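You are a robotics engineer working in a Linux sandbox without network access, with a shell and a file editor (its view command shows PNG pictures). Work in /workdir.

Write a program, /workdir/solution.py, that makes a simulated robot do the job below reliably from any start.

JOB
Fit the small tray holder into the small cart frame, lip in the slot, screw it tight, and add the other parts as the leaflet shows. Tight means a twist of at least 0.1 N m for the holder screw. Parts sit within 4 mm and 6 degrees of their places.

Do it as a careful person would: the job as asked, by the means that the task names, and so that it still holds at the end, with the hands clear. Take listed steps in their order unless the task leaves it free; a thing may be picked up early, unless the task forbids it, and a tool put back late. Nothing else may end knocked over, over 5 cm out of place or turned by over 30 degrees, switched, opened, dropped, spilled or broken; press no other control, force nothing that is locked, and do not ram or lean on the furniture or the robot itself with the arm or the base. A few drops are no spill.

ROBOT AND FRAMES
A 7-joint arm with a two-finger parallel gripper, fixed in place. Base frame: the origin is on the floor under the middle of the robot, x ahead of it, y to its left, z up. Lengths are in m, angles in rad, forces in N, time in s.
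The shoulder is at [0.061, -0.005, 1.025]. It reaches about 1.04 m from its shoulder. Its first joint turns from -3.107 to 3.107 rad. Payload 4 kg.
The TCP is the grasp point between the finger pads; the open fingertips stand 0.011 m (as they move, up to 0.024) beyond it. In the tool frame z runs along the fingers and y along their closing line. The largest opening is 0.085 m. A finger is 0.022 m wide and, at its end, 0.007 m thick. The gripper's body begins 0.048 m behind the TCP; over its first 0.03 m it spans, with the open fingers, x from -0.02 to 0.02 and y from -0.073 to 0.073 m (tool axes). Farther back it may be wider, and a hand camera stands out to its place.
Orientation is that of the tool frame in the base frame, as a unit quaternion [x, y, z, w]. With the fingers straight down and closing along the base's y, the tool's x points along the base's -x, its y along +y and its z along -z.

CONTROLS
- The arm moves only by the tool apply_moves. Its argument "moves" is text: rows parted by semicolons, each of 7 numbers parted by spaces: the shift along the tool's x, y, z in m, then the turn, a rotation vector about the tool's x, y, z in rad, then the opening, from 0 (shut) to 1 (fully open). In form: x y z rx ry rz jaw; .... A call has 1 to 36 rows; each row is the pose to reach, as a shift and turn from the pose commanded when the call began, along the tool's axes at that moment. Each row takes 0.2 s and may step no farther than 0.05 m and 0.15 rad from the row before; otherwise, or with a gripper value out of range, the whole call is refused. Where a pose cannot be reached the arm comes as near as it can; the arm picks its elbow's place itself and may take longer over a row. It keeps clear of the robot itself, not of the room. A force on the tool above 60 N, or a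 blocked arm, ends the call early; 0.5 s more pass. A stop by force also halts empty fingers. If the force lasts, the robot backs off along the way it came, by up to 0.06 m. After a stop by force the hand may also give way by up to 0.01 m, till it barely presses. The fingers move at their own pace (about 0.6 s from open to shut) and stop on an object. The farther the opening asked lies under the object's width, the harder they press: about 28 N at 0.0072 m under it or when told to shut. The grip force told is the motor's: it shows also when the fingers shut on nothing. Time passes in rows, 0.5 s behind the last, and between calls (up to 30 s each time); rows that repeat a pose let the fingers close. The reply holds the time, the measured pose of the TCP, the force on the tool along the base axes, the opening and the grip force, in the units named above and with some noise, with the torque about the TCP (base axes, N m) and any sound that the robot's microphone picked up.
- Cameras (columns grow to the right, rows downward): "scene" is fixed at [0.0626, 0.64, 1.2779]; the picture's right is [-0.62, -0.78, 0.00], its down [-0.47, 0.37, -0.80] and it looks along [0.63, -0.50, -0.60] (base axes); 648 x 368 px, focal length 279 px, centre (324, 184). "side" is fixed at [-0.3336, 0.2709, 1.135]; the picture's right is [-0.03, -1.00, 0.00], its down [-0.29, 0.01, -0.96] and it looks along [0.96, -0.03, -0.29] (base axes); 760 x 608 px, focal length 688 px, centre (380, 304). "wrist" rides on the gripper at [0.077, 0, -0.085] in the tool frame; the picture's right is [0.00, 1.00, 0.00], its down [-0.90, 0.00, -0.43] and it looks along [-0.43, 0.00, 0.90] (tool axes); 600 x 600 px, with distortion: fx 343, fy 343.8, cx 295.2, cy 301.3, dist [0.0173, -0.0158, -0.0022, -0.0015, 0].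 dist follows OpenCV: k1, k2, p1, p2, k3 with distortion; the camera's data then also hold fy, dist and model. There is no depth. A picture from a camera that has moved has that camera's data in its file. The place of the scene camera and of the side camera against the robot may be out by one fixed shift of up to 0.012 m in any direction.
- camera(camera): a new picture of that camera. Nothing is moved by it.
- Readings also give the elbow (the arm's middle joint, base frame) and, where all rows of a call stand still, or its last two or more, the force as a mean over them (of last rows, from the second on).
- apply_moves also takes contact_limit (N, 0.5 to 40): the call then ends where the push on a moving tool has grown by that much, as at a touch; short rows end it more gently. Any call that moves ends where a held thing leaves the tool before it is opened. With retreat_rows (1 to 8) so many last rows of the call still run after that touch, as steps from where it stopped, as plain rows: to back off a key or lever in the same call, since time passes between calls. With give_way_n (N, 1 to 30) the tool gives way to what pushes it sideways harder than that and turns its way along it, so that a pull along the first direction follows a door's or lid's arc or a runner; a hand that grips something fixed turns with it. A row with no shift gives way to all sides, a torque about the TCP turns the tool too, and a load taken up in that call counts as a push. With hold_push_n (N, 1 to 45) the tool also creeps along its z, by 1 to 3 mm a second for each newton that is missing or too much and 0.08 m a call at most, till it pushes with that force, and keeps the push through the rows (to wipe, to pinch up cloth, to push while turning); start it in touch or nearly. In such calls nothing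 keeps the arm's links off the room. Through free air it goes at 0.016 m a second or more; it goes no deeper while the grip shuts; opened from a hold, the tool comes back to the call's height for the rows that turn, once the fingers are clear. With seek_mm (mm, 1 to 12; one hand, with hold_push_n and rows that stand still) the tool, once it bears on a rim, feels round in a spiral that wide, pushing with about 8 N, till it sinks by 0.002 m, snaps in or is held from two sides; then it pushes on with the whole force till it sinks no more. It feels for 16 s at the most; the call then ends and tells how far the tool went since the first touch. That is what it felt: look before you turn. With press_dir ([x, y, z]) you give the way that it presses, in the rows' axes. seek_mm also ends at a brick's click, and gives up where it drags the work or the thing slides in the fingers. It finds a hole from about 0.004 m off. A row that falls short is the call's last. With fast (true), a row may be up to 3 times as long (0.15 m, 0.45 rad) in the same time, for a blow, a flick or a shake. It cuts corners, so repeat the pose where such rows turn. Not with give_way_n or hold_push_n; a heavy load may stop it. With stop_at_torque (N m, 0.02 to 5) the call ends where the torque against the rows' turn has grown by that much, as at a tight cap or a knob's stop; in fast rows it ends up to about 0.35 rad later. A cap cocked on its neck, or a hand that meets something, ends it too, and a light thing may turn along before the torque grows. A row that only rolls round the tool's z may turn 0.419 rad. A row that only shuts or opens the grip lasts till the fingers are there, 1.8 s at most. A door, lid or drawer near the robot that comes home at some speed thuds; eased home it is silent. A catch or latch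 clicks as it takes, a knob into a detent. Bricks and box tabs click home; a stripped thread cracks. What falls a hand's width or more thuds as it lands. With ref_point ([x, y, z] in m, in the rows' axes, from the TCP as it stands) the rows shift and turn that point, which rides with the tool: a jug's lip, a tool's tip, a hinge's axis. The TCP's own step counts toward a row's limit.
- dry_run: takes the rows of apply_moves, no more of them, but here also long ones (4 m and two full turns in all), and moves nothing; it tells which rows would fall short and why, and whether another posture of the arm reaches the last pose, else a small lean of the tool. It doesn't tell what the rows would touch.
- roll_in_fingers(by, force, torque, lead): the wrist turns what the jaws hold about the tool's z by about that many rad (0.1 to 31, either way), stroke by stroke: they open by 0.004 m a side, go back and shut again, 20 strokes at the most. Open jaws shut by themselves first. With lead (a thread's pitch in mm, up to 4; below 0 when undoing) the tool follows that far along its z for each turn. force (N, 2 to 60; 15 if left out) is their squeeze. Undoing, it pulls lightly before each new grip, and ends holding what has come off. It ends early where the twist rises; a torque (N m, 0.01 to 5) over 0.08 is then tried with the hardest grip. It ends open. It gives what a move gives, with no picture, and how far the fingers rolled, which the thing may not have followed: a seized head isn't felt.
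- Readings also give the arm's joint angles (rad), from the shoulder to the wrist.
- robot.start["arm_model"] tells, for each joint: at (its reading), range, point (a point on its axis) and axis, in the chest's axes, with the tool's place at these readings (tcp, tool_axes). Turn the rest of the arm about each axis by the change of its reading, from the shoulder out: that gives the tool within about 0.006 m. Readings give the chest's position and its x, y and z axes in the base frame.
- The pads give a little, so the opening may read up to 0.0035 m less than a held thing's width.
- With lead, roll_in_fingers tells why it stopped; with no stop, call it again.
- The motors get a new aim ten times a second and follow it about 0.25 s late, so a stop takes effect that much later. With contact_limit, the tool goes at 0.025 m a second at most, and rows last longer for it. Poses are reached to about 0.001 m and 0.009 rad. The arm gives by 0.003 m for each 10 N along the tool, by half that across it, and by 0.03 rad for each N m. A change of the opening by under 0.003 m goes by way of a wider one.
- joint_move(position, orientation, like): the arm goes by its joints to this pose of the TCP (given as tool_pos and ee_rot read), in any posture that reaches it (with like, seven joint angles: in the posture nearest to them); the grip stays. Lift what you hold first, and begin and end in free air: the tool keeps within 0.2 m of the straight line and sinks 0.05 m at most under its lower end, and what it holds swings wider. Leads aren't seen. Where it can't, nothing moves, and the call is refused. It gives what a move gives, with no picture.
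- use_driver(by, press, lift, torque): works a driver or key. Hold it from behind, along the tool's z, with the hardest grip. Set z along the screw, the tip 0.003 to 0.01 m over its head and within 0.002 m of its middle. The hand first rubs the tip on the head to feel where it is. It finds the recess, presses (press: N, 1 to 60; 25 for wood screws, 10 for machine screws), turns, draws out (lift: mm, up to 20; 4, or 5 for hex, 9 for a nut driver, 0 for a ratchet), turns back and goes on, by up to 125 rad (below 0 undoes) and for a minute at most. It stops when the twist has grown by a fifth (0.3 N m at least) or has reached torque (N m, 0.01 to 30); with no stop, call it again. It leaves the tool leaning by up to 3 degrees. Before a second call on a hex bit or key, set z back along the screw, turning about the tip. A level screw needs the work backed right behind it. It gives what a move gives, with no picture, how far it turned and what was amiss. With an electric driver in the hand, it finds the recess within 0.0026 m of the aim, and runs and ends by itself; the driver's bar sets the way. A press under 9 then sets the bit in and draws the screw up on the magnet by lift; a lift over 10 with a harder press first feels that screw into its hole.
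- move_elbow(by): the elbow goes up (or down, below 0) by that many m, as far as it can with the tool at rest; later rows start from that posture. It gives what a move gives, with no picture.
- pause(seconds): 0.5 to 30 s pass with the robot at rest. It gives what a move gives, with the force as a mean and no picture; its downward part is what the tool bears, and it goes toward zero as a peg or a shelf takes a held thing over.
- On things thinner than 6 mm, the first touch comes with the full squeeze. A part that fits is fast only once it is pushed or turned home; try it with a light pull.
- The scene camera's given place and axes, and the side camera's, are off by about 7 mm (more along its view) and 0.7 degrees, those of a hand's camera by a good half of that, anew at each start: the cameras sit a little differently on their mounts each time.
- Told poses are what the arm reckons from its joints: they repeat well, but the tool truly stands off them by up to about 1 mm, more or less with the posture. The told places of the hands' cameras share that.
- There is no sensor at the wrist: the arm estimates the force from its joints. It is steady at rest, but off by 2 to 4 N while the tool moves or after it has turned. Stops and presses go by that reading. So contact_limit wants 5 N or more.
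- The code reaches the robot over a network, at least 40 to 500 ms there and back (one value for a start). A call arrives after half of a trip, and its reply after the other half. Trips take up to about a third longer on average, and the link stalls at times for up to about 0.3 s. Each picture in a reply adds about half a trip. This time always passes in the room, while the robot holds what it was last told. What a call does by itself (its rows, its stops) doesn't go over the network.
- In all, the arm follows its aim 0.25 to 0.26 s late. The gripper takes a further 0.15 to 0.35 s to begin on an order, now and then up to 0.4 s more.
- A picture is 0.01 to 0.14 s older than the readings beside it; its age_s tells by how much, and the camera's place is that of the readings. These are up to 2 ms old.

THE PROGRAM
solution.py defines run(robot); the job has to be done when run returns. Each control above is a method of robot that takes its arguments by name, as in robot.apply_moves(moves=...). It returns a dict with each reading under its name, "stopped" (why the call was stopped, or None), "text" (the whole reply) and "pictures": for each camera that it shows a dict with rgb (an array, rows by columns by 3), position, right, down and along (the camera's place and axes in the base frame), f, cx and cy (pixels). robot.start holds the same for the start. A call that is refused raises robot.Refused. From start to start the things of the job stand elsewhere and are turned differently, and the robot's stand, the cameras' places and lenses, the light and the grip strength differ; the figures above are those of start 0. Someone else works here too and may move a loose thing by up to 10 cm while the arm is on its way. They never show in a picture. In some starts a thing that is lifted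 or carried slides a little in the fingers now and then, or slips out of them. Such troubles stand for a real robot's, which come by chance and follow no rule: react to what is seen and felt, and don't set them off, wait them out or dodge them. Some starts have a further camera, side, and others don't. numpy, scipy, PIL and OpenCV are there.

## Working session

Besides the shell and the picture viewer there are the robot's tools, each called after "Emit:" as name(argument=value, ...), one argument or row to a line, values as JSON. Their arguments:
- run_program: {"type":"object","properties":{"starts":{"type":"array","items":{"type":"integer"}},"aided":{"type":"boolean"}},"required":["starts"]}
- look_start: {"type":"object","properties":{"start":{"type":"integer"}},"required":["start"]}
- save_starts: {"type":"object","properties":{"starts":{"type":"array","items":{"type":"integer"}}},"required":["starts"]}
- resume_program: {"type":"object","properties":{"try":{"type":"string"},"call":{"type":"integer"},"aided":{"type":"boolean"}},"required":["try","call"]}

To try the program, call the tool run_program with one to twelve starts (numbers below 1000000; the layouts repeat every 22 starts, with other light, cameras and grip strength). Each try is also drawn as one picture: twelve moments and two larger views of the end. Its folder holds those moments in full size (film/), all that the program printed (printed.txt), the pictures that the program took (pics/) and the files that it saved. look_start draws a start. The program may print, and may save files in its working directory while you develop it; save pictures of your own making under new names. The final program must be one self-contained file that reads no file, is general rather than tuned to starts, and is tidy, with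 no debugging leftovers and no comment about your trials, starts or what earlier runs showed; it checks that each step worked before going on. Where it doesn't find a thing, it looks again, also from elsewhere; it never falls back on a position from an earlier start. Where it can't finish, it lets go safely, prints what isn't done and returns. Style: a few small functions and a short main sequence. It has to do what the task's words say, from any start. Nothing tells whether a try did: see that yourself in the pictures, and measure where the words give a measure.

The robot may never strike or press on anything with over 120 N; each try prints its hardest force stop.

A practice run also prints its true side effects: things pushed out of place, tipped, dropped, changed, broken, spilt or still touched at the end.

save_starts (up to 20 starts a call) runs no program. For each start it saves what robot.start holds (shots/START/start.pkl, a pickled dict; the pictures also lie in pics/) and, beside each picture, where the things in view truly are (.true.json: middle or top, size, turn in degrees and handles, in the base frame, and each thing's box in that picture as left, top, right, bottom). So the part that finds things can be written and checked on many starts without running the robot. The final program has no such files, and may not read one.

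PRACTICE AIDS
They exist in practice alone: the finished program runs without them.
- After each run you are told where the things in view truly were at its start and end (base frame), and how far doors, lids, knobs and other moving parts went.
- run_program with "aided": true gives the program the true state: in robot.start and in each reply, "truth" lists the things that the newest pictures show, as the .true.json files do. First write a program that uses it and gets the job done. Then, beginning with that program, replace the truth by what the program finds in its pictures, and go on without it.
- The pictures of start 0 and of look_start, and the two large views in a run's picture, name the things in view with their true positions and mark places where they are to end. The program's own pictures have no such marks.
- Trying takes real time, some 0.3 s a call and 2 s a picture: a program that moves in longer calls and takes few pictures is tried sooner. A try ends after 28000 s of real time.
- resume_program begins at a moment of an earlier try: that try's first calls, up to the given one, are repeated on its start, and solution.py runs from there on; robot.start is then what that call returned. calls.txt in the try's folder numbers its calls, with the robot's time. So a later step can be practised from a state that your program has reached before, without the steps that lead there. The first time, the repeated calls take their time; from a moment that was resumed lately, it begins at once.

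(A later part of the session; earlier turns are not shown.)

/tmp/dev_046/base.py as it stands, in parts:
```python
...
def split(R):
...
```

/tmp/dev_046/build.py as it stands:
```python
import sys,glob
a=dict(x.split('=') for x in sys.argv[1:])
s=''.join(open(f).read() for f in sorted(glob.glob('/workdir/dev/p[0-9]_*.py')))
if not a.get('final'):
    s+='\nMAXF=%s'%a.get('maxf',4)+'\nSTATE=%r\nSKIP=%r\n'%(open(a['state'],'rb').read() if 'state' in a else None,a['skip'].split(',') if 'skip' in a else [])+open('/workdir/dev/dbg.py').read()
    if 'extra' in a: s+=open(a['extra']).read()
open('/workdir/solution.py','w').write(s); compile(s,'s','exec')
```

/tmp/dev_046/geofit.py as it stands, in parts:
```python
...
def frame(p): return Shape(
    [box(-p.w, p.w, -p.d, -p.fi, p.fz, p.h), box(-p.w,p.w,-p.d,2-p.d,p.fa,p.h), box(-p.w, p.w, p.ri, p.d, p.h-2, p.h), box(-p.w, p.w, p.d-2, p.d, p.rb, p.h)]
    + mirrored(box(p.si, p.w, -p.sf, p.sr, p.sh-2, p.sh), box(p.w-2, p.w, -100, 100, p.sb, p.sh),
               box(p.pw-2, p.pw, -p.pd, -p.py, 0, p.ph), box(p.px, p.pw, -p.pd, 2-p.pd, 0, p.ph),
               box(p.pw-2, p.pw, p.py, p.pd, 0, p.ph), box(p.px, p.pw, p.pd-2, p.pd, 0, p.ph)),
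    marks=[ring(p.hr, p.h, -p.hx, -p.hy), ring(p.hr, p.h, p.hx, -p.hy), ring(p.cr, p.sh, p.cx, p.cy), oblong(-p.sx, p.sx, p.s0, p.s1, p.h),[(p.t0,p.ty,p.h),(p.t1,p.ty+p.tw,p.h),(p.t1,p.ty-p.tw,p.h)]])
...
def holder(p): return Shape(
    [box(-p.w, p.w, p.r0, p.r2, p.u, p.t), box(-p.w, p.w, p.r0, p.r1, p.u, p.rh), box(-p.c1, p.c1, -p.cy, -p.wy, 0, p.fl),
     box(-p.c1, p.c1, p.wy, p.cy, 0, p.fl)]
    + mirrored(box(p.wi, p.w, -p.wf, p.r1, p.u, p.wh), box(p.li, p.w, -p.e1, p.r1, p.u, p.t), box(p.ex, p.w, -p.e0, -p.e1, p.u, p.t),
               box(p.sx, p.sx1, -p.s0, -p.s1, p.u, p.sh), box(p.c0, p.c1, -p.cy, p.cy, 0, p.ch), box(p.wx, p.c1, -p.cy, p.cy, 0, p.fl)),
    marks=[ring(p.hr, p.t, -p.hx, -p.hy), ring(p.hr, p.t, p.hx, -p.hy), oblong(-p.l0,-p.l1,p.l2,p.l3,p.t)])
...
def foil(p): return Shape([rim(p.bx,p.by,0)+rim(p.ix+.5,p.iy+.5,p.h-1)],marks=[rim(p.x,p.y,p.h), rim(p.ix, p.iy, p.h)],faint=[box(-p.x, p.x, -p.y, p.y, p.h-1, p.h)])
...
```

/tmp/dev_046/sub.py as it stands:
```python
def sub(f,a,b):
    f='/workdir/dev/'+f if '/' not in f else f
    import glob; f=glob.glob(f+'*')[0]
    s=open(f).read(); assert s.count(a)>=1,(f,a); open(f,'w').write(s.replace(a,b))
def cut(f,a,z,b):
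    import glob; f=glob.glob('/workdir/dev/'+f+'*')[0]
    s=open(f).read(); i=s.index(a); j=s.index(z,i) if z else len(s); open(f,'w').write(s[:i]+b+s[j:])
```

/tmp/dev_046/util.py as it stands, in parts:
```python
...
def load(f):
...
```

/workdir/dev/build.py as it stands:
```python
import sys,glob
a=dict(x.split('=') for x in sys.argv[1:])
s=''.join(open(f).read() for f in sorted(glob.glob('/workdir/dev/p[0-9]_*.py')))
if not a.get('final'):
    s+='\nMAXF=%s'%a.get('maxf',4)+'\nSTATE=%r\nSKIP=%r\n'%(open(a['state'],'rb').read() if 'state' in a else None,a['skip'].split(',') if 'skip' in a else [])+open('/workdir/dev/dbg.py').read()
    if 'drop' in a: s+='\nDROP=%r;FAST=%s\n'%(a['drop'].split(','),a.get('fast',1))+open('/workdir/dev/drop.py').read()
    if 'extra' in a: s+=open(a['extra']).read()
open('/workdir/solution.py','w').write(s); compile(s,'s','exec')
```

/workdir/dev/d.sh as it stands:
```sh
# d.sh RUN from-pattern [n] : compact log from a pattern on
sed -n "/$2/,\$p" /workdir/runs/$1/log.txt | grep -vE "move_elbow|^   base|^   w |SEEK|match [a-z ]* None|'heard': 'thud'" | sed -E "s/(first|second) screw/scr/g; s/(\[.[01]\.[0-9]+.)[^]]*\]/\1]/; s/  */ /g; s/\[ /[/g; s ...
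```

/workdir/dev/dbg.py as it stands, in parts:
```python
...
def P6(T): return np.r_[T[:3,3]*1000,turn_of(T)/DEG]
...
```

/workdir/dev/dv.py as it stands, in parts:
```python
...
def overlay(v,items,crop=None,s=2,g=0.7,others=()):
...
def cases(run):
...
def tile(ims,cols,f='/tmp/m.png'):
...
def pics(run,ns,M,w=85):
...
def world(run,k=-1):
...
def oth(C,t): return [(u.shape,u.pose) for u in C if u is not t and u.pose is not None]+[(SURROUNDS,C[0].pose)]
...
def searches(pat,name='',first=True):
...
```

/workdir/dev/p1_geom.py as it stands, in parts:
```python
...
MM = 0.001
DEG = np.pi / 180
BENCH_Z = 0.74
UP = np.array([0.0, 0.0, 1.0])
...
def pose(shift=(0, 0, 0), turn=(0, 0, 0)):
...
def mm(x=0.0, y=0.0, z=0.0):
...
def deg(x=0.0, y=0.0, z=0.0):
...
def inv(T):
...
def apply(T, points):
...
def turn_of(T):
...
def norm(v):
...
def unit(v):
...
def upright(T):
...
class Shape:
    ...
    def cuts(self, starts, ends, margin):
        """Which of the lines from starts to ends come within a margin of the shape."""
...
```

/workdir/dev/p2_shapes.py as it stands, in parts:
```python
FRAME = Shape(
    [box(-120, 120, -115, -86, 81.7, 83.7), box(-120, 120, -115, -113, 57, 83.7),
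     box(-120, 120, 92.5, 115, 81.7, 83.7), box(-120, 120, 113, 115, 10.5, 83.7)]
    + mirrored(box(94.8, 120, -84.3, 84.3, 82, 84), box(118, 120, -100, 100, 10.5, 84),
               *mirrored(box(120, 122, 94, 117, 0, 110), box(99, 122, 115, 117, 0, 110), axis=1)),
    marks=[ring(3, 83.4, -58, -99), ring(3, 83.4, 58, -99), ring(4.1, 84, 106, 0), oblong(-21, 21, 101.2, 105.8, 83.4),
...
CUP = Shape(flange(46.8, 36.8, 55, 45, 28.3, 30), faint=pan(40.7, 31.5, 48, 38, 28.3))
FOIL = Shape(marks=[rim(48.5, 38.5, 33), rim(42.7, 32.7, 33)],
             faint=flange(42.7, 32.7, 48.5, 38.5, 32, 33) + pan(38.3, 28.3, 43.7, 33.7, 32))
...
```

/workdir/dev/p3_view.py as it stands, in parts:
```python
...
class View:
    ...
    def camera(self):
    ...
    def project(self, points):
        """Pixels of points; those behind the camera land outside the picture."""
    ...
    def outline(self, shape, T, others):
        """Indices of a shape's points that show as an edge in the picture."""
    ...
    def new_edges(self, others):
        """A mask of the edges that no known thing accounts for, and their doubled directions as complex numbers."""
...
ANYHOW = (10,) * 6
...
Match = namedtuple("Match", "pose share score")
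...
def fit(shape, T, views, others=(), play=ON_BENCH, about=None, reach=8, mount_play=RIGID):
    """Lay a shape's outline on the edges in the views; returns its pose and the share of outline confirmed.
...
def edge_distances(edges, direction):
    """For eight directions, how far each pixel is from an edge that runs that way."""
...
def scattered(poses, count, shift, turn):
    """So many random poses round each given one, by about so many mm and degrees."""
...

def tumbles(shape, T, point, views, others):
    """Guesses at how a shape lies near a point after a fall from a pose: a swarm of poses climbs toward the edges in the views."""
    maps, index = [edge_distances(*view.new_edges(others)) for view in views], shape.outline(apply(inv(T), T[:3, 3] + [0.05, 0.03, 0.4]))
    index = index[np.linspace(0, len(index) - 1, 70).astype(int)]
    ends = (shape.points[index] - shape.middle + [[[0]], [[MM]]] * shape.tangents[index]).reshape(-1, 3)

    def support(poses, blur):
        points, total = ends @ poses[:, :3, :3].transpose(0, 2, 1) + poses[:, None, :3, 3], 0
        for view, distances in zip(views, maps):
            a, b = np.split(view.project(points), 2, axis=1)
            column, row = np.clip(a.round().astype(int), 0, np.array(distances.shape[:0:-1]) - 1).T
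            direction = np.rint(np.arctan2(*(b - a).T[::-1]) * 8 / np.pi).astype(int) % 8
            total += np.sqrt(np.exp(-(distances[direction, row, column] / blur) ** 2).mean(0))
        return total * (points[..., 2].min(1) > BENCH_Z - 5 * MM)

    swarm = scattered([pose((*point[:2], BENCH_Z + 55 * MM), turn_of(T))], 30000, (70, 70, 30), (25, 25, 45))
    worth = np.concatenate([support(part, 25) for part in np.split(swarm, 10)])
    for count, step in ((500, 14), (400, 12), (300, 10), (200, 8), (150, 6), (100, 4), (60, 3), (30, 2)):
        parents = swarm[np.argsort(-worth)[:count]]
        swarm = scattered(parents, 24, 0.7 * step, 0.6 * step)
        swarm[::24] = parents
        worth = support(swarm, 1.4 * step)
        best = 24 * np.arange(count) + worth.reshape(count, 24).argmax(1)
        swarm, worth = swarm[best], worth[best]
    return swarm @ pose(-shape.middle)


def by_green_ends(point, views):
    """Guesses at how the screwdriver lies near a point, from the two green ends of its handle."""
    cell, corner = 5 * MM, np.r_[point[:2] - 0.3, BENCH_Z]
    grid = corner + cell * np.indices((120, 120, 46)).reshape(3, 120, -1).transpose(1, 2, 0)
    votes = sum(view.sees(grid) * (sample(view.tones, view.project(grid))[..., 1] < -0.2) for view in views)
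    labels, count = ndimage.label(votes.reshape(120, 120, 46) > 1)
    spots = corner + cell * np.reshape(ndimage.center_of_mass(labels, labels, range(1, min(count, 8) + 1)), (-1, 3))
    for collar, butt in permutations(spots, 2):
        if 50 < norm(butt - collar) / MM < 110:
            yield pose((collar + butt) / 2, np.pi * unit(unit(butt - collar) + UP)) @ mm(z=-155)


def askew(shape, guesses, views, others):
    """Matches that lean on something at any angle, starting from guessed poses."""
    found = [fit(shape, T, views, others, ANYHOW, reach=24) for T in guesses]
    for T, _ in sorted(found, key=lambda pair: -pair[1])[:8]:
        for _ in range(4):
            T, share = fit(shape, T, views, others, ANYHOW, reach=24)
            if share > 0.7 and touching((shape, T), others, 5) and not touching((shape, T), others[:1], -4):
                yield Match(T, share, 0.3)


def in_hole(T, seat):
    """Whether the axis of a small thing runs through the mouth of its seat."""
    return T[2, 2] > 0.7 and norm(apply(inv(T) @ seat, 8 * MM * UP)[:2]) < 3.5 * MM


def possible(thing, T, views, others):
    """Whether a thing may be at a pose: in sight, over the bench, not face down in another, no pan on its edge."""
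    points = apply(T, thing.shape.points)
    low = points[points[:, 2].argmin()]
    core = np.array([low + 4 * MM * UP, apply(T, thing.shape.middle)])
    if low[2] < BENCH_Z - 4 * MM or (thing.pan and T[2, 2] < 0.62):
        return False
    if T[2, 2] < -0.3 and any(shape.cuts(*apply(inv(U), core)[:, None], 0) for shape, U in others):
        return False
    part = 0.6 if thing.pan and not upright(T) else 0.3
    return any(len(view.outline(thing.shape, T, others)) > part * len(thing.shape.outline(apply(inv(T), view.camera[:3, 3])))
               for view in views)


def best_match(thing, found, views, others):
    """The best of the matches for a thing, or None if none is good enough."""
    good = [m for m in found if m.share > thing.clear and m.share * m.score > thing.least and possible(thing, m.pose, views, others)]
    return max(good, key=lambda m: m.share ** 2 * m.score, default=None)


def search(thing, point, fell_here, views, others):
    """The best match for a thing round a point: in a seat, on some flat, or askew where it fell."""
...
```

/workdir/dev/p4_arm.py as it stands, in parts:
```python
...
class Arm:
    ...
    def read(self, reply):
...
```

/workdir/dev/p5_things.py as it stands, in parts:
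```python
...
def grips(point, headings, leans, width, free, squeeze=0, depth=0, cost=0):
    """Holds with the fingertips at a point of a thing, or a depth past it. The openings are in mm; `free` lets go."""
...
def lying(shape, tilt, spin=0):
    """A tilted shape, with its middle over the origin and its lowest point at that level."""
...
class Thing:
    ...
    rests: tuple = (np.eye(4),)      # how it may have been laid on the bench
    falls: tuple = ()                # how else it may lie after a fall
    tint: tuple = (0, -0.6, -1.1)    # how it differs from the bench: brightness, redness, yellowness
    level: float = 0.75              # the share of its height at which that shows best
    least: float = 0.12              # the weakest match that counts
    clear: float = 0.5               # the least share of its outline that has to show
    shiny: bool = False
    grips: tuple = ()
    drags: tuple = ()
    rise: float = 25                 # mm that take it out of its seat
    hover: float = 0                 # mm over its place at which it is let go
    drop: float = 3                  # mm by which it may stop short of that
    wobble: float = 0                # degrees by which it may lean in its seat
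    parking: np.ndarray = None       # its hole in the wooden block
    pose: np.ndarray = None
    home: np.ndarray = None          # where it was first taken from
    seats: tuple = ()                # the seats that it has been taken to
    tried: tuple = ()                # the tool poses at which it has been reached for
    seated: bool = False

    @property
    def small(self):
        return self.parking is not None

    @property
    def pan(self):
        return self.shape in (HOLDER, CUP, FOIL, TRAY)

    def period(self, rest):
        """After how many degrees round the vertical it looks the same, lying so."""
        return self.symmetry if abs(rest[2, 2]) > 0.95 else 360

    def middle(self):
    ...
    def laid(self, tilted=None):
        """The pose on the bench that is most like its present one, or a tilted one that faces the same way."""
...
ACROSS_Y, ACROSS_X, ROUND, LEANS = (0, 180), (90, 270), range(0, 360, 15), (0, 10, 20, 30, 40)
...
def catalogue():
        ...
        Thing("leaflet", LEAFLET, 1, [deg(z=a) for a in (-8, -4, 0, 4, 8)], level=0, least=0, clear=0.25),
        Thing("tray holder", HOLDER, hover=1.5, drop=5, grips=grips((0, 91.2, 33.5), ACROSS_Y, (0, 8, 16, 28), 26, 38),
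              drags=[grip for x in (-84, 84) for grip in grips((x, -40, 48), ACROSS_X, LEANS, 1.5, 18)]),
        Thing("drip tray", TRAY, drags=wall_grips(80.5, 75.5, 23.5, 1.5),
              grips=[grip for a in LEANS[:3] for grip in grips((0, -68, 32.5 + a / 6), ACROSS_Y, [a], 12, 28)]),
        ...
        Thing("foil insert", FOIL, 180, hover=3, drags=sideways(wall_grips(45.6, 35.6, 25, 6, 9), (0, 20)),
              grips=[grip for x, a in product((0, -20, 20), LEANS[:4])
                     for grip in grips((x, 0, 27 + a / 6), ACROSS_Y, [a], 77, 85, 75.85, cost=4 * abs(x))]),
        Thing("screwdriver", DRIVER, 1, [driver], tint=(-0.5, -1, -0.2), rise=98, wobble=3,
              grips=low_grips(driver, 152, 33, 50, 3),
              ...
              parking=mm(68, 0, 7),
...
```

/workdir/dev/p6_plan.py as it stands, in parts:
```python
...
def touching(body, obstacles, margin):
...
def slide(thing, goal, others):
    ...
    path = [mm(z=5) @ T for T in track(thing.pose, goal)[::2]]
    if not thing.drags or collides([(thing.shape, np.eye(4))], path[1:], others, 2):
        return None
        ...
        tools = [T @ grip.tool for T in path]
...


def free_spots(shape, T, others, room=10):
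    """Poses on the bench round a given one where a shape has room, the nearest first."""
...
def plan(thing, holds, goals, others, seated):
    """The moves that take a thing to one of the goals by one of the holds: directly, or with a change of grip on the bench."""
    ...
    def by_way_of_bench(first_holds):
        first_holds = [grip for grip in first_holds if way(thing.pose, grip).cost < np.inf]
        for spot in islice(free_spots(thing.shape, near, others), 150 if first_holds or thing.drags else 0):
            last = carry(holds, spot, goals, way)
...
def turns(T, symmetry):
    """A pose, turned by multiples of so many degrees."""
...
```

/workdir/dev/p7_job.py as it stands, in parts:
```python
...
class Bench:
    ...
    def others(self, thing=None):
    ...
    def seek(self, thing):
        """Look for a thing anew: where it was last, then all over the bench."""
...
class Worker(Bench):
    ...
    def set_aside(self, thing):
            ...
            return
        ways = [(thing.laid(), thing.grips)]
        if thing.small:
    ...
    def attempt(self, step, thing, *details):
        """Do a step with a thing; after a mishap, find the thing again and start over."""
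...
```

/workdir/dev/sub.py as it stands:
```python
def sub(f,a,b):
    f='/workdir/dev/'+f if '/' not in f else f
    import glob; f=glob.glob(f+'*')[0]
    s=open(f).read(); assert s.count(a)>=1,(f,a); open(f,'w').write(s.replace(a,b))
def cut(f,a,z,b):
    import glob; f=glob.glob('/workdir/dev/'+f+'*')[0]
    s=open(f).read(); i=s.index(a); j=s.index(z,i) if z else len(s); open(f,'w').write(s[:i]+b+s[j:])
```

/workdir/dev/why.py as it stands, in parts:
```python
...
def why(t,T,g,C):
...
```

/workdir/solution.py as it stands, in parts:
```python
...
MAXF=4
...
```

Emit:
resume_program(
  try="061_start124",
  call=394,
  aided=true,
)

```text
start 124: the program ran to its end; ended at 1378 s after 60 calls; force stops 0; side effects: none; picture: runs/064_start124/film.png
truly, at the start (base frame, m): small tray holder middle [0.537, -0.082, 0.769], turned -130.0 degrees; grease cup middle [0.205, -0.356, 0.755], turned 136.0 degrees; foil insert middle [0.134, -0.483, 0.756], turned 138.0 degrees; small drip tray middle [0.315, -0.575, 0.763], turned -92.0 degrees; drain strainer middle [0.476, -0.244, 0.754], turned 157.0 degrees; holder screw middle [0.777, -0.063, 0.751], turned -27.0 degrees; hose clip middle [0.703, -0.298, 0.757], turned 130.0 degrees
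truly, at the end (base frame, m): small tray holder middle [0.439, -0.304, 0.816], turned -135.0 degrees; grease cup middle [0.205, -0.356, 0.755], turned 136.0 degrees; foil insert middle [0.134, -0.483, 0.756], turned 138.0 degrees; small drip tray middle [0.315, -0.575, 0.763], turned -92.0 degrees; drain strainer middle [0.658, -0.232, 0.761], turned 95.0 degrees; holder screw middle [0.411, -0.197, 0.82], turned -55.0 degrees; holder screw middle [0.329, -0.279, 0.82], turned -119.0 degrees; hose clip middle [0.668, -0.354, 0.749], turned 145.0 degrees; cross screwdriver middle [0.362, -0.385, 0.842], turned 169.0 degrees; grease catcher leaflet middle [0.654, -0.554, 0.873], turned -134.0 degrees
END calls 454 ['@398 the screwdriver is not where it was']
```

```bash
cd /workdir; sh dev/d.sh 064_start124 "==" 30 170
```

```text
(no output)
```

```bash
cd /workdir; sh dev/d.sh 064_start124 "pick" 30 170
```

```text
 @394 pick screwdriver [-150 107 4] y-89 t86 [-22 -36 -0] w 5
 @398 confirm screwdriver 0.16 [-150 107 4] y-89 t86 TRUE d[-30 -66 -2] t157
 @398 FAULT the screwdriver is not where it was 
 match screwdriver [-207 36 4] y-73 t86 0.85/0.44 alt [-62 -43 4] y-164 t86 0.26/0.39 TRUE d[-1 0 -2] t157
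 @409 pick screwdriver [-207 36 4] y-73 t86 [-11 -18 0] w 5
 @412 confirm screwdriver 0.81 [-207 35 4] y-73 t86 TRUE d[-0] t157
 release at [-155 38 5] y-103 t86.7
 @422 confirm screwdriver 0.74 [-153 38 4] y-104 t86 TRUE d[-1 1 -2] t157
 match screwdriver [-153 39 4] y-104 t86 0.91/0.44 alt [-238 -255 4] y72 t86 0.25/0.38 TRUE d[-0] t157
 @430 pick screwdriver [-153 39 4] y-104 t86 [-48 -0 32] w 33
 @434 confirm screwdriver 0.67 [-154 37 4] y-104 t86 TRUE d[-0 1 -2] t157
 @444 hold screwdriver w33 [0.94] [-0 -0 -1 -0 -0 -0] TRUE d[3 -2 1] t89
 @444 over [106 0 0] y-30 t0 [65 -0 -54]
 @446 hold screwdriver w33 [0.95] [0 0 0 0 0 -0] TRUE d[3 -3 0] t87
 release at [106 0 -0] y-30 t0.1
 @452 confirm screwdriver 0.95 [101 2 0] y-32 t2 TRUE d[4 -3 -0] t86
END calls 454 cpu 8 [@398 the screwdriver is not where it was]
```

```bash
cd /workdir; cat > /tmp/a.py <<'E'
exec(open('/workdir/dev/dv.py').read())
ims=[]
for r in ('048_start13','048_start16','061_start129'):
    for c in [c for c in searches(r,'foil',False) if c.tr and c.tr['tilt']>40][:2]:
        V=c.views(); t=c.thing; print(c.tag,(apply(inv(c.F),c.p)*1000).round(),(apply(inv(c.F),c.point)*1000).round())
        for k in range(2):
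            t0=time.time(); G=tumbles(t.shape,t.pose,c.point,V,c.others); M=sorted(askew(t.shape,G,V,c.others),key=lambda m:-m.share)
            print('  ',len(M),[(round(m.share,2),(apply(inv(c.F)@m.pose,t.shape.middle)*1000).round(),round(np.arccos(m.pose[2,2])/DEG)) for m in M[:1]],'%.0fs'%(time.time()-t0))
        T=M[0].pose if M else G[0]
    ims+=[overlay(v,[(t.shape,T)],(400,360),2,others=c.others) for v in V]
tile(ims,3)
E
python /tmp/a.py
```

```text
48_13@338 [152.  18.  42.] [64.  5. 40.]
   28 [(np.float64(0.88), array([77., 31., 52.]), 80)] 8s
   32 [(np.float64(0.87), array([152.,  18.,  39.]), 64)] 8s
48_13@431 [152.  18.  42.] [64.  5. 40.]
   17 [(np.float64(0.99), array([111.,  46.,  52.]), 100)] 8s
   15 [(np.float64(0.88), array([152.,  18.,  39.]), 64)] 8s
48_16@322 [144.   3.  56.] [96.  5. 40.]
   21 [(np.float64(1.0), array([ 68., 163., -33.]), 70)] 7s
   32 [(np.float64(1.0), array([ 32., 167., -35.]), 69)] 8s
61_129@351 [151. -16.  42.] [-0.  1. 40.]
   19 [(np.float64(0.97), array([151., -16.,  41.]), 65)] 7s
   10 [(np.float64(1.0), array([ 53., 181., -37.]), 66)] 7s
61_129@460 [151. -16.  42.] [-0.  1. 40.]
   20 [(np.float64(0.98), array([ 65., 179., -34.]), 66)] 7s
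   19 [(np.float64(0.92), array([ 85., 179., -37.]), 65)] 7s
```

View /tmp/m.png

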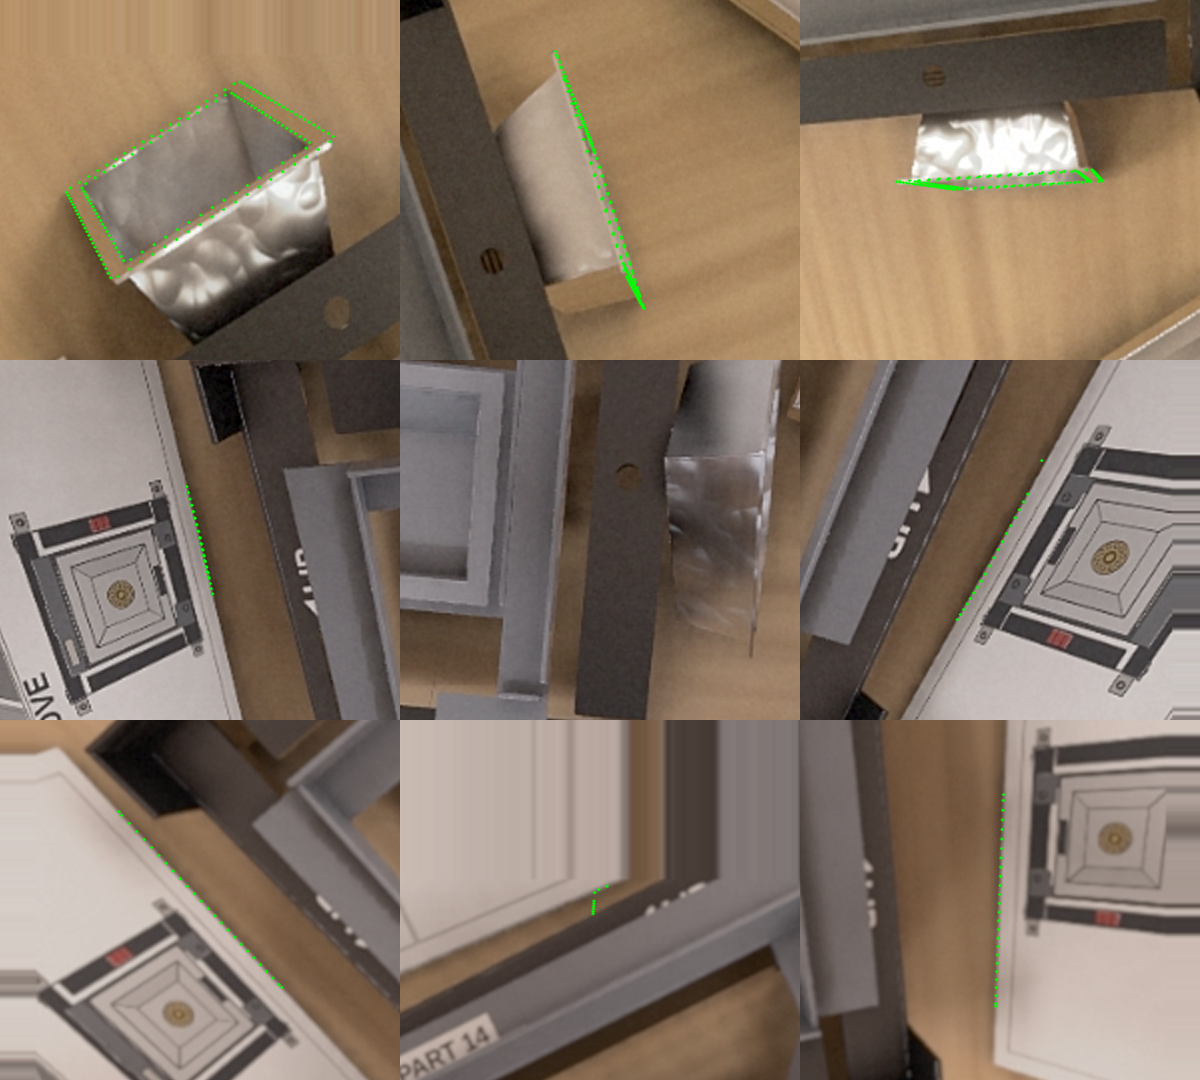

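```bash
cd /workdir; cat > /tmp/e.py <<'E'
exec(open('/workdir/dev/sub.py').read())
cut('p3','def possible','def best_match','''def possible(thing, T, views, others):
    """Whether a thing may be at a pose: in sight, over the bench, and not face down in another.

    A pan on its edge has to stand on the bench, and to be seen from its open side.
    """
    points = apply(T, thing.shape.points)
    low = points[points[:, 2].argmin()]
    core = np.array([low + 4 * MM * UP, apply(T, thing.shape.middle)])
    if low[2] < BENCH_Z - 4 * MM or (T[2, 2] < -0.3 and any(shape.cuts(*apply(inv(U), core)[:, None], 0) for shape, U in others)):
        return False
    if thing.pan and T[2, 2] < 0.62:
        views = [view for view in views if low[2] < BENCH_Z + 4 * MM and unit((view.camera - T)[:3, 3]) @ T[:3, 2] > 0.35]
    part = 0.6 if thing.pan and not upright(T) else 0.3
    return any(len(view.outline(thing.shape, T, others)) > part * len(thing.shape.outline(apply(inv(T), view.camera[:3, 3])))
               for view in views)


''')
sub('p3','''    swarm = scattered([pose((*point[:2], BENCH_Z + 55 * MM), turn_of(T))], 30000, (70, 70, 30), (25, 25, 45))
''','''    middle = pose((*point[:2], BENCH_Z + 55 * MM), turn_of(T))
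    swarm = np.vstack([scattered([middle], 20000, (70, 70, 30), (tilt, tilt, 45)) for tilt in (22, 45)])
''')
E
python /tmp/e.py; cat > /tmp/a.py <<'E'
exec(open('/workdir/dev/dv.py').read())
for r in sys.argv[1:]:
    S=searches(r,'foil',False)
    L=[NS(**c) for c in pickle.load(open('/workdir/runs/%s/cases.pkl'%r,'rb')) if c['kind']=='search' and 'foil' in c['name']]
    c0=[c for c in S if c.tr and c.tr['tilt']>40][0]; print(r,(apply(inv(c0.F),c0.p)*1000).round())
    for c in L:
        if c.n<c0.n: continue
        V=pics(r,range(c.n0+1,c.n+1),c.mount.copy()); m=search(c0.thing,c.point,c.fell,V,c0.others)
        print('  ',c.n,(apply(inv(c0.F),c.point)*1000).round(),len(V),m and (round(m.share,2),round(m.score,2),(apply(inv(c0.F)@m.pose,FOIL.middle)*1000).round(),round(np.arccos(m.pose[2,2])/DEG)),flush=True)
E
python /tmp/a.py 048_start13 048_start16 > /tmp/o1 2>&1 & python /tmp/a.py 061_start129; wait; cat /tmp/o1
```

```text
061_start129 [151. -16.  42.]
   351 [-0.  1. 40.] 3 None
   358 [-0.  0.  0.] 3 None
   365 [   0. -150.    0.] 3 None
   372 [  0. 210.   0.] 3 None
   379 [-240.  -50.    0.] 3 None
   387 [260. -50.   0.] 3 (np.float64(0.76), 0.3, array([151., -16.,  41.]), 64)
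   396 [-240.  200.    0.] 3 None
   409 [260. 200.   0.] 3 None
   417 [-470.  -50.    0.] 3 None
   430 [490. -50.   0.] 3 None
   438 [-470.  200.    0.] 3 None
   451 [490. 150.   0.] 3 None
   460 [-0.  1. 40.] 3 None
048_start13 [152.  18.  42.]
   338 [64.  5. 40.] 3 (np.float64(0.87), 0.3, array([152.,  18.,  39.]), 64)
   346 [-0.  0.  0.] 3 None
   353 [  -0. -150.    0.] 3 None
   361 [260. -50.   0.] 3 None
   368 [ -0. 210.   0.] 3 None
   377 [260. 200.   0.] 3 None
   383 [-240.  -50.    0.] 3 (np.float64(0.79), 0.3, array([-123.,  -36.,   62.]), 50)
   390 [-240.  200.    0.] 3 None
   399 [490. -50.   0.] 3 None
   408 [490. 150.   0.] 3 None
   417 [-470.  -50.    0.] 3 None
   424 [-470.  200.    0.] 3 None
   431 [64.  5. 40.] 3 (np.float64(0.88), 0.3, array([152.,  18.,  39.]), 64)
048_start16 [144.   3.  56.]
   322 [96.  5. 40.] 3 None
```

```bash
cd /workdir; sed -n '60,175p' dev/p1_geom.py | grep -v '^$'
```

```text
    return (angle + np.pi) % (2 * np.pi) - np.pi
def upright(T):
    return T[2, 2] > 0.95
def close(A, B, shift, turn):
    """Whether two poses agree within so many mm and degrees."""
    return norm((A - B)[:3, 3]) < shift * MM and norm(turn_of(inv(A) @ B)) < turn * DEG
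# ---------------------------------------------------------------- shapes (drawn in mm)
def oblong(x0, x1, y0, y1, z):
    return [(x0, y0, z), (x1, y0, z), (x1, y1, z), (x0, y1, z)]
def box(x0, x1, y0, y1, z0, z1):
    return oblong(x0, x1, y0, y1, z0) + oblong(x0, x1, y0, y1, z1)
def rim(x, y, z):
    return oblong(-x, x, -y, y, z)
def ring(r, z, x=0.0, y=0.0):
    return [(x + r * np.cos(a), y + r * np.sin(a), z) for a in np.arange(24) * 15 * DEG]
def handle(*sections):
    """Rounded squares, each given by its half width and height."""
    return [(0.92 * r * x / k, 0.99 * r * y / k, z) for r, z in sections for x, y, _ in ring(1, 0)
            for k in [np.linalg.norm((x, y), 2.9)]]
def mirrored(*solids, axis=0):
    return list(solids) + [np.array(s) * (1 - 2 * np.eye(3)[axis]) for s in solids]
def pan(x0, y0, x1, y1, z):
    """A floor and four walls that slope outward."""
    return ([box(-x0, x0, -y0, y0, 0, 1)] + mirrored(oblong(x0 - 1, x0, -y0, y0, 0) + oblong(x1 - 1, x1, -y1, y1, z))
            + mirrored(oblong(-x0, x0, y0 - 1, y0, 0) + oblong(-x1, x1, y1 - 1, y1, z), axis=1))
def flange(x0, y0, x1, y1, z0, z1):
    return mirrored(box(x0, x1, -y1, y1, z0, z1)) + mirrored(box(-x0, x0, y0, y1, z0, z1), axis=1)
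def hull_edges(hull):
    """The edges of a convex hull, each with the normals of its two faces."""
    normals = hull.equations[:, :3]
    for i, neighbours in enumerate(hull.neighbors):
        for k, j in enumerate(neighbours):
            if i < j and normals[i] @ normals[j] < 0.9999:
                a, b = hull.points[np.delete(hull.simplices[i], k)]
                yield a, b, normals[i], normals[j]
class Shape:
    """Convex solids. Pictures show the outline of `solids`, and `marks`, but not of `faint` solids."""
    def __init__(self, solids=(), marks=(), faint=(), step=4.0):
        hulls = [ConvexHull(np.array(s, float) * MM) for s in list(solids) + list(faint)]
        self.planes = [np.unique(h.equations.round(7), axis=0) for h in hulls]
        self.bounds = [(h.min_bound[:, None], h.max_bound[:, None]) for h in hulls]
        rows = []
        for i, hull in enumerate(hulls):
            found = np.vstack([self.sample(*edge, step) for edge in hull_edges(hull)])
            points, _, a, b = np.hsplit(found, 4)
            seam = np.minimum(self.distance(points + (4 * a - b) * 5e-5), self.distance(points + (4 * b - a) * 5e-5))
            found[(seam < 0) | (i >= len(solids)), 6:] = 0
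            rows.append(found)
        self.solids = [np.vstack([hull.points, found[:, :3]]) for hull, found in zip(hulls, rows)]
        for mark in marks:
            mark = np.array(mark, float) * MM
            rows += [self.sample(a, b, UP, -UP, step) for a, b in zip(mark, np.roll(mark, -1, 0))]
        self.points, self.tangents, self.face_a, self.face_b = np.hsplit(np.vstack(rows), 4)
        self.middle = (self.points.min(0) + self.points.max(0)) / 2
        self.radius = norm(self.points - self.middle).max()
    @staticmethod
    def sample(a, b, face_a, face_b, step):
        n = max(1, round(norm(b - a) / (step * MM)))
        points = a + (b - a) * (np.arange(n)[:, None] + 0.5) / n
        return np.hstack([points, np.tile(np.r_[unit(b - a), face_a, face_b], (n, 1))])
    def distance(self, points):
        """How far each point is outside the shape, at the least."""
        return np.min([(p[:, :3] @ points.T + p[:, 3:]).max(0) for p in self.planes], axis=0)
    def cuts(self, starts, ends, margin):
        """Which of the lines from starts to ends come within a margin of the shape."""
        cut = np.zeros(len(starts), bool)
        low, high = np.minimum(starts.T, ends.T, order="C") - margin, np.maximum(starts.T, ends.T, order="C") + margin
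        for p, (least, most) in zip(self.planes, self.bounds):
            near = np.flatnonzero(((low < most) & (high > least)).all(0))
            if len(near):
                slope = p[:, :3] @ (ends[near] - starts[near]).T + 1e-12
                meets = (margin - p[:, :3] @ starts[near].T - p[:, 3:]) / slope
                cut[near] |= np.where(slope < 0, meets, 0).max(0, initial=0) < np.where(slope > 0, meets, 1).min(0, initial=1)
        return cut
    def hides(self, points, eye):
        return self.cuts(points, points + 0.9 * (eye - points), -0.1 * MM)
    def outline(self, eye):
        """Indices of the points that show as an edge from the eye."""
        sight = eye - self.points
        index = np.flatnonzero((sight * self.face_a).sum(1) * (sight * self.face_b).sum(1) < 0)
        return index[~self.hides(self.points[index], eye)]
```

```bash
cd /workdir; cat > /tmp/e.py <<'E'
exec(open('/workdir/dev/sub.py').read())
cut('p3','def tumbles','def by_green_ends','''def propped(shape, frame):
    """The poses in which a pan stands on the bench and leans its bottom against a side of the frame."""
    for tilt, spin in product(range(20, 80, 9), range(0, 360, 90)):
        T = lying(shape, tilt, spin)
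        x, _, z = apply(T, shape.points).T / MM
        yield from (frame @ deg(z=side) @ mm(118 - x[z < 84].min(), y) @ T for side in range(0, 360, 90) for y in range(-120, 121, 10))


def tumbles(shape, T, point, views, others):
    """Guesses at how a shape lies near a point after a fall from a pose: swarms of poses climb toward the edges in the views."""
    maps = [edge_distances(*view.new_edges(others)) for view in views]
    index = shape.outline(apply(inv(T), T[:3, 3] + [0.05, 0.03, 0.4]))
    index = index[np.linspace(0, len(index) - 1, 70).astype(int)]
    ends = (shape.points[index] - shape.middle + [[[0]], [[MM]]] * shape.tangents[index]).reshape(-1, 3)

    def support(poses, blur):
        points, total = ends @ poses[:, :3, :3].transpose(0, 2, 1) + poses[:, None, :3, 3], 0
        for view, distances in zip(views, maps):
            a, b = np.split(view.project(points), 2, axis=1)
            column, row = np.clip(a.round().astype(int), 0, np.array(distances.shape[:0:-1]) - 1).T
            direction = np.rint(np.arctan2(*(b - a).T[::-1]) * 8 / np.pi).astype(int) % 8
            total += np.sqrt(np.exp(-(distances[direction, row, column] / blur) ** 2).mean(0))
        return total * (points[..., 2].min(1) > BENCH_Z - 5 * MM)

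    def climb(swarm, blur, rounds):
        worth = np.concatenate([support(part, blur) for part in np.split(swarm, 10)])
        for count, step in rounds:
            parents = swarm[np.argsort(-worth)[:count]]
            swarm = scattered(parents, 24, 0.7 * step, 0.6 * step)
            swarm[::24] = parents
            worth = support(swarm, 1.4 * step)
            best = 24 * np.arange(count) + worth.reshape(count, 24).argmax(1)
            swarm, worth = swarm[best], worth[best]
        return list(swarm @ pose(-shape.middle))

    rounds = (500, 14), (400, 12), (300, 10), (200, 8), (150, 6), (100, 4), (60, 3), (25, 2)
    anywhere = scattered([pose((*point[:2], BENCH_Z + 55 * MM), turn_of(T))], 30000, (70, 70, 30), (25, 25, 45))
    leaning = np.array(list(propped(shape, others[0][1]))) @ pose(shape.middle)
    return climb(anywhere, 25, rounds) + climb(leaning, 10, [(80, 4), (40, 3), (10, 2)])


''')
cut('p3','def askew','def in_hole','''def askew(thing, guesses, views, others):
    """Matches that lean on something at any angle, starting from guessed poses."""
    found = [fit(thing.shape, T, views, others, ANYHOW, reach=24) for T in guesses]
    for T, _ in sorted(found, key=lambda pair: -pair[1] - 0.3 * possible(thing, pair[0], views, others))[:8]:
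        for _ in range(4):
            T, share = fit(thing.shape, T, views, others, ANYHOW, reach=24)
            if share > 0.7 and touching((thing.shape, T), others, 5) and not touching((thing.shape, T), others[:1], -4):
                yield Match(T, share, 0.3)


''')
sub('p3','askew(shape, guesses','askew(thing, guesses')
cut('p3','def possible','def best_match','''def possible(thing, T, views, others):
    """Whether a thing may be at a pose: in sight, over the bench, not face down in another, and not cut by the frame.

    A pan on its edge has to stand on the bench, and to be seen from its open side.
    """
    points, middle = apply(T, thing.shape.points), apply(T, thing.shape.middle)
    low = points[points[:, 2].argmin()]
    core = np.array([low + 4 * MM * UP, middle])
    if low[2] < BENCH_Z - 4 * MM or (T[2, 2] < -0.3 and any(shape.cuts(*apply(inv(U), core)[:, None], 0) for shape, U in others)):
        return False
    spokes = [middle + k * (points - middle) for k in (0, 0.75)]
    if thing.shape in (CUP, FOIL) and FRAME.cuts(*apply(inv(others[0][1]), spokes), 0).any():
        return False
    if thing.pan and T[2, 2] < 0.62:
        views = [view for view in views if low[2] < BENCH_Z + 4 * MM and unit((view.camera - T)[:3, 3]) @ T[:3, 2] > 0.35]
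    part = 0.6 if thing.pan and not upright(T) else 0.3
    return any(len(view.outline(thing.shape, T, others)) > part * len(thing.shape.outline(apply(inv(T), view.camera[:3, 3])))
               for view in views)


''')
E
python /tmp/e.py; python /tmp/a.py 048_start13 048_start16 > /tmp/o1 2>&1 & python /tmp/a.py 061_start129; wait; cat /tmp/o1
```

```text
061_start129 [151. -16.  42.]
   351 [-0.  1. 40.] 3 None
   358 [-0.  0.  0.] 3 None
   365 [   0. -150.    0.] 3 None
   372 [  0. 210.   0.] 3 None
   379 [-240.  -50.    0.] 3 None
   387 [260. -50.   0.] 3 (np.float64(0.8), 0.3, array([151., -16.,  41.]), 63)
   396 [-240.  200.    0.] 3 None
   409 [260. 200.   0.] 3 None
   417 [-470.  -50.    0.] 3 (np.float64(0.95), 0.3, array([-84., 146.,  33.]), 51)
   430 [490. -50.   0.] 3 None
   438 [-470.  200.    0.] 3 None
   451 [490. 150.   0.] 3 None
   460 [-0.  1. 40.] 3 None
048_start13 [152.  18.  42.]
   338 [64.  5. 40.] 3 (np.float64(0.87), 0.3, array([152.,  18.,  39.]), 64)
   346 [-0.  0.  0.] 3 (np.float64(0.81), 0.3, array([154.,  25.,  56.]), 50)
   353 [  -0. -150.    0.] 3 None
   361 [260. -50.   0.] 3 (np.float64(0.94), 0.3, array([151.,  18.,  40.]), 63)
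   368 [ -0. 210.   0.] 3 (np.float64(0.81), 0.3, array([149.,   0.,  59.]), 51)
   377 [260. 200.   0.] 3 (np.float64(0.92), 0.3, array([150.,  17.,  40.]), 63)
   383 [-240.  -50.    0.] 3 None
   390 [-240.  200.    0.] 3 None
   399 [490. -50.   0.] 3 None
   408 [490. 150.   0.] 3 None
   417 [-470.  -50.    0.] 3 None
   424 [-470.  200.    0.] 3 None
   431 [64.  5. 40.] 3 (np.float64(0.89), 0.3, array([152.,  18.,  39.]), 64)
048_start16 [144.   3.  56.]
   322 [96.  5. 40.] 3 None
```

```bash
cd /workdir; cat > /tmp/e.py <<'E'
exec(open('/workdir/dev/sub.py').read())
sub('p3','''    spokes = [middle + k * (points - middle) for k in (0, 0.75)]
    if thing.shape in (CUP, FOIL) and FRAME.cuts(*apply(inv(others[0][1]), spokes), 0).any():
        return False
    if thing.pan and T[2, 2] < 0.62:''','''    hub, spokes = apply(inv(others[0][1]), [middle + k * (points - middle) for k in (0, 0.75)])
    if thing.shape in (CUP, FOIL) and FRAME.cuts(hub, spokes, 0).any():
        return False
    if thing.pan and T[2, 2] < (0.62 if abs(hub[0, :2]).max() < 120 * MM else 0.8):''')
sub('p3','''    return climb(anywhere, 25, rounds) + climb(leaning, 10, [(80, 4), (40, 3), (10, 2)])''',
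'''    leaning = leaning[norm(leaning[:, :3, 3] - point) < 0.22]
    return climb(anywhere, 25, rounds) + (climb(leaning, 10, [(80, 4), (40, 3), (10, 2)]) if len(leaning) > 80 else [])''')
sub('p3','np.split(swarm, 10)','np.array_split(swarm, 10)')
sub('p5','''for grip in grips((x, 0, 27 + a / 6), ACROSS_Y, [a], 77, 85, 75.85, cost=4 * abs(x))]),''',
'''for grip in grips((x, 0, 27 + a / 6), ACROSS_Y, [a], 77, 85, 75.85, cost=4 * abs(x))],
              spare=grips((0, 0, 19), ACROSS_X, (20, 30, 40), 64, 54, 66.5)),''')
sub('p5','''    drags: tuple = ()
''','''    drags: tuple = ()                # holds that only slide it
    spare: tuple = ()                # holds to take it off its edge
''')
sub('p7','ways = [(thing.laid(), thing.grips)]','ways = [(thing.laid(), [*thing.grips, *thing.spare * (not upright(thing.pose))])]')
E
python /tmp/e.py; cp /tmp/a.py /tmp/a1.py; python /tmp/a1.py 048_start13 > /tmp/o1 2>&1 &
cat > /tmp/a.py <<'E'
exec(open('/workdir/dev/why.py').read().split('for r in')[0])
for r,tilt,spin,y in (('061_start129',64,90,-16),('048_start13',64,90,18),('048_start16',73,0,3),('061_start129',73,0,-16),('061_start127',73,90,-16),('061_start132',64,90,0),('061_start124',64,90,0)):
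    C=world(r); t=C[6]; F=C[0].pose; T=lying(FOIL,tilt,spin); x,_,z=apply(T,FOIL.points).T/MM
    t.pose=F@mm(120-x[z<84].min(),y)@T; O=oth(C,t); t0=time.time()
    M=plan(t,t.grips,turns(C[3].pose@mm(z=-25.3),180),O,True); t1=time.time()
    spots=list(islice(free_spots(FOIL,t.laid(),O,18),60)); M2=plan(t,[*t.grips,*t.spare],spots,O,False)
    f=lambda M:[(round(m.cost),m.slide,m.grip.width,P6(inv(F)@m.goal)[:2].round()) for m in M]
    print(r,tilt,spin,'%.0fs %.0fs'%(t1-t0,time.time()-t1),f(M),f(M2),dict(collections.Counter(why(t,t.pose,g,C) for g in t.spare)),dict(collections.Counter(why(t,t.pose,g,C) for g in t.grips)))
E
python /tmp/a.py; wait; grep -v None /tmp/o1
```

```text
061_start129 64 90 1s 4s [(196, True, 6, array([214., -16.])), (19, False, 77, array([-0.,  1.]))] [(196, True, 6, array([214., -16.])), (2, False, 77, array([ 214., -145.]))] {'reach': 12} {'reach': 42}
048_start13 64 90 1s 1s [(67, True, 6, array([214.,  18.])), (18, False, 77, array([0., 1.]))] [(66, False, 64, array([214., -21.]))] {'ok': 5, 'reach': 6, 'hand p tray': 1} {'reach': 42}
048_start16 73 0 0s 1s [(119, False, 77, array([-0., -0.]))] [(77, False, 77, array([ 201., -182.]))] {'reach': 12} {'reach': 24, 'bench': 3, 'hand p tray': 7, 'ok': 8}
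061_start129 73 0 3s 15s [(204, True, 6, array([213., -16.])), (17, False, 77, array([-0.,  1.]))] [(204, True, 6, array([213., -16.])), (0, False, 77, array([ 260., -145.]))] {'reach': 12} {'reach': 42}
061_start127 73 90 121s 1s [] [(75, False, 64, array([257., -16.]))] {'ok': 4, 'lift': 2, 'reach': 6} {'reach': 42}
061_start132 64 90 89s 1s [] [(66, False, 64, array([251.,  64.]))] {'ok': 4, 'come': 2, 'reach': 6} {'reach': 42}
061_start124 64 90 25s 1s [] [(67, False, 64, array([465.,  -0.]))] {'ok': 5, 'reach': 6, 'hand p tray': 1} {'reach': 42}
048_start13 [152.  18.  42.]
   338 [64.  5. 40.] 3 (np.float64(0.87), 0.3, array([152.,  18.,  39.]), 64)
   361 [260. -50.   0.] 3 (np.float64(0.94), 0.3, array([151.,  18.,  40.]), 63)
   377 [260. 200.   0.] 3 (np.float64(0.92), 0.3, array([150.,  17.,  40.]), 63)
   431 [64.  5. 40.] 3 (np.float64(0.88), 0.3, array([152.,  18.,  39.]), 64)
```

```bash
cd /workdir; cat > /tmp/e.py <<'E'
exec(open('/workdir/dev/sub.py').read())
sub('p5','''    def period(self''','''    @property
    def slides(self):
        return bool(self.drags) and not (self.pan and self.pose[2, 2] < 0.62)

    def period(self''')
sub('p6','if not thing.drags or collides','if not thing.slides or collides')
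sub('p6','first_holds or thing.drags else','first_holds or thing.slides else')
E
python /tmp/e.py; python dev/from_case.py 048_start13 338 <<'E'
def body(w):
    w.arm.opening=85; w.holder.seated=w.cup.seated=True
    for s in w.screws: s.seated=True
    w.seek(w.foil)
    w.attempt(w.put, w.foil, w.holder, mm(z=-25.3))
E
```

```text
(no output)
```

Emit:
resume_program(
  try="048_start13",
  call=338,
  aided=true,
)

```text
start 13: the program ran to its end; ended at 1402 s after 199 calls; force stops 0; side effects: none; picture: runs/065_start13/film.png
truly, at the start (base frame, m): small tray holder middle [0.429, 0.17, 0.769], turned -99.0 degrees; grease cup middle [0.39, -0.352, 0.755], turned 111.0 degrees; foil insert middle [0.388, -0.53, 0.756], turned 151.0 degrees; small drip tray middle [0.628, -0.449, 0.763], turned 37.0 degrees; drain strainer middle [0.696, 0.019, 0.754], turned 121.0 degrees; holder screw middle [0.499, -0.063, 0.751], turned -177.0 degrees; holder screw middle [0.572, 0.08, 0.751], turned 92.0 degrees; hose clip middle [0.683, 0.283, 0.757], turned 109.0 degrees; cross screwdriver middle [0.467, 0.324, 0.755], turned -10.0 degrees
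truly, at the end (base frame, m): small tray holder middle [0.526, -0.106, 0.816], turned -90.0 degrees; grease cup middle [0.528, -0.105, 0.776], turned 90.0 degrees; foil insert middle [0.545, -0.259, 0.782], turned 93.0 degrees; small drip tray middle [0.628, -0.449, 0.763], turned 37.0 degrees; drain strainer middle [0.696, 0.019, 0.754], turned 121.0 degrees; holder screw middle [0.43, -0.164, 0.826], turned 71.0 degrees; hose clip middle [0.683, 0.283, 0.757], turned 109.0 degrees; grease catcher leaflet middle [0.854, -0.17, 0.873], turned -90.0 degrees
END calls 537 ['@360 the foil insert left the fingers', '@421 the foil insert left the fingers', '@479 the foil insert left the fingers', '@537 the foil insert left the fingers', 'CRASH']
```

```bash
cd /workdir; sh dev/d.sh 065_start13 "." 40 170
```

```text
 match foil insert [137 17 31] y-0 t64 0.85/0.30 alt [145 12 0] y-180 t0 0.23/0.38 TRUE d[0 0 3] t64
 @346 pick foil insert [137 17 31] y-0 t64 [-61 0 -44] w 77
 @352 confirm foil insert 0.75 [134 18 31] y-1 t64 TRUE d[3 -0 3] t64
 @360 FAULT the foil insert left the fingers 
 @360 hold foil insert w76 [0.26] [-0 0 -0 0 0 -0] TRUE d[152 17 -96] t64
 match foil insert [136 18 32] y0 t63 0.94/0.30 alt [162 28 0] y90 t0 0.32/0.34 TRUE d[1] t64
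 @408 pick foil insert [136 18 32] y0 t63 [-61 -1 -33] w 77
 @413 confirm foil insert 0.75 [135 17 32] y1 t63 TRUE d[2 0 2] t64
 @421 FAULT the foil insert left the fingers 
 @421 hold foil insert w76 [0.31] [-0 0 0 0 -0 -0] TRUE d[152 16 -96] t64
 match foil insert [136 17 32] y2 t63 0.95/0.30 alt [163 28 0] y90 t0 0.28/0.35 TRUE d[0] t64
 @467 pick foil insert [136 17 32] y2 t63 [-59 -1 -33] w 77
 @472 confirm foil insert 0.77 [136 16 32] y3 t63 TRUE d[1 0 2] t64
 @479 FAULT the foil insert left the fingers 
 @479 hold foil insert w76 [0.31] [0 0 -0 0 0 0] TRUE d[153 16 -96] t64
 match foil insert [137 16 32] y4 t63 0.94/0.30 alt [164 28 0] y91 t0 0.32/0.35 TRUE d[1] t64
 @527 pick foil insert [137 16 32] y4 t63 [-57 -0 -28] w 77
 @530 confirm foil insert 0.74 [137 15 32] y4 t63 TRUE d[1 0 2] t64
 @537 FAULT the foil insert left the fingers 
 @537 hold foil insert w76 [0.28] [-0 -0 0 0 0 0] TRUE d[153 17 -96] t64
turn [(x,lambda:body(w))]
 File "solution.py", line 1708, in body
 w.attempt(w.put, w.foil, w.holder, mm(z=-25.3))
 File "solution.py", line 1503, in attempt
 self.seek(thing)
 b=before(s,*a,**k) if before else None
 File "solution.py", line 1654, in _stop
 if len(FAULTS)>=MAXF: raise RuntimeError(dev stop)
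RuntimeError: dev stop
END calls 537 cpu 200 [@360 the foil insert left the fingers, @421 the foil insert left the fingers, @479 the foil insert left the fingers, @537 the foil insert left the 
```

```bash
cd /workdir; cat > /tmp/e.py <<'E'
exec(open('/workdir/dev/sub.py').read())
cut('p5','''              grips=[grip for x, a in product((0, -20, 20)''','''        Thing("screwdriver"''','''              grips=[grip for x, a in (*product((0, -20, 20), LEANS[:4]), *product((-30, 30), (45, 58)))
                     for grip in grips((x, 0, min(27 + a / 6, 33)), ACROSS_Y, [a], 77, 85, 75.85, cost=4 * abs(x))]),
''')
sub('p5','''    spare: tuple = ()                # holds to take it off its edge
''','')
sub('p7','ways = [(thing.laid(), [*thing.grips, *thing.spare * (not upright(thing.pose))])]','ways = [(thing.laid(), thing.grips)]')
E
python /tmp/e.py
cat > /tmp/a.py <<'E'
exec(open('/workdir/dev/why.py').read().split('for r in')[0])
for r,tilt,spin,y in (('061_start129',64,0,-16),('061_start129',73,0,-16),('061_start127',64,0,-16),('061_start132',64,0,0),('061_start124',64,0,0),('061_start16',64,0,0)):
    C=world(r); t=C[6]; F=C[0].pose; T=lying(FOIL,tilt,spin); x,_,z=apply(T,FOIL.points).T/MM
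    t.pose=F@mm(120-x[z<84].min(),y)@T; O=oth(C,t); t0=time.time()
    M=plan(t,t.grips,turns(C[3].pose@mm(z=-25.3),180),O,True); t1=time.time()
    f=lambda M:[(round(m.cost),m.slide,m.grip.cost,P6(inv(F)@m.goal)[:2].round()) for m in M]
    print(r,tilt,spin,'%.0fs'%(t1-t0),f(M),dict(collections.Counter(why(t,t.pose,g,C) for g in t.grips)),flush=True)
E
timeout 200 python /tmp/a.py; python dev/from_case.py 061_start129 387 <<'E'
def body(w):
    global MAXF; MAXF=1
    w.arm.opening=85; w.holder.seated=w.cup.seated=True
    for s in w.screws: s.seated=True
    w.foil.pose=w.frame.pose@mm(200,-20,100); w.seek(w.foil)
    w.attempt(w.put, w.foil, w.holder, mm(z=-25.3))
E
```

```text
061_start129 64 0 3s [(306, False, 120, array([219., -16.])), (18, False, 0, array([-0.,  1.]))] {'reach': 52, 'come': 2, 'ok': 4}
061_start129 73 0 4s [(315, False, 120, array([213., -16.])), (18, False, 0, array([-0.,  1.]))] {'reach': 54, 'lift': 4}
061_start127 64 0 124s [] {'reach': 32, 'come': 5, 'ok': 20, 'bench': 1}
```

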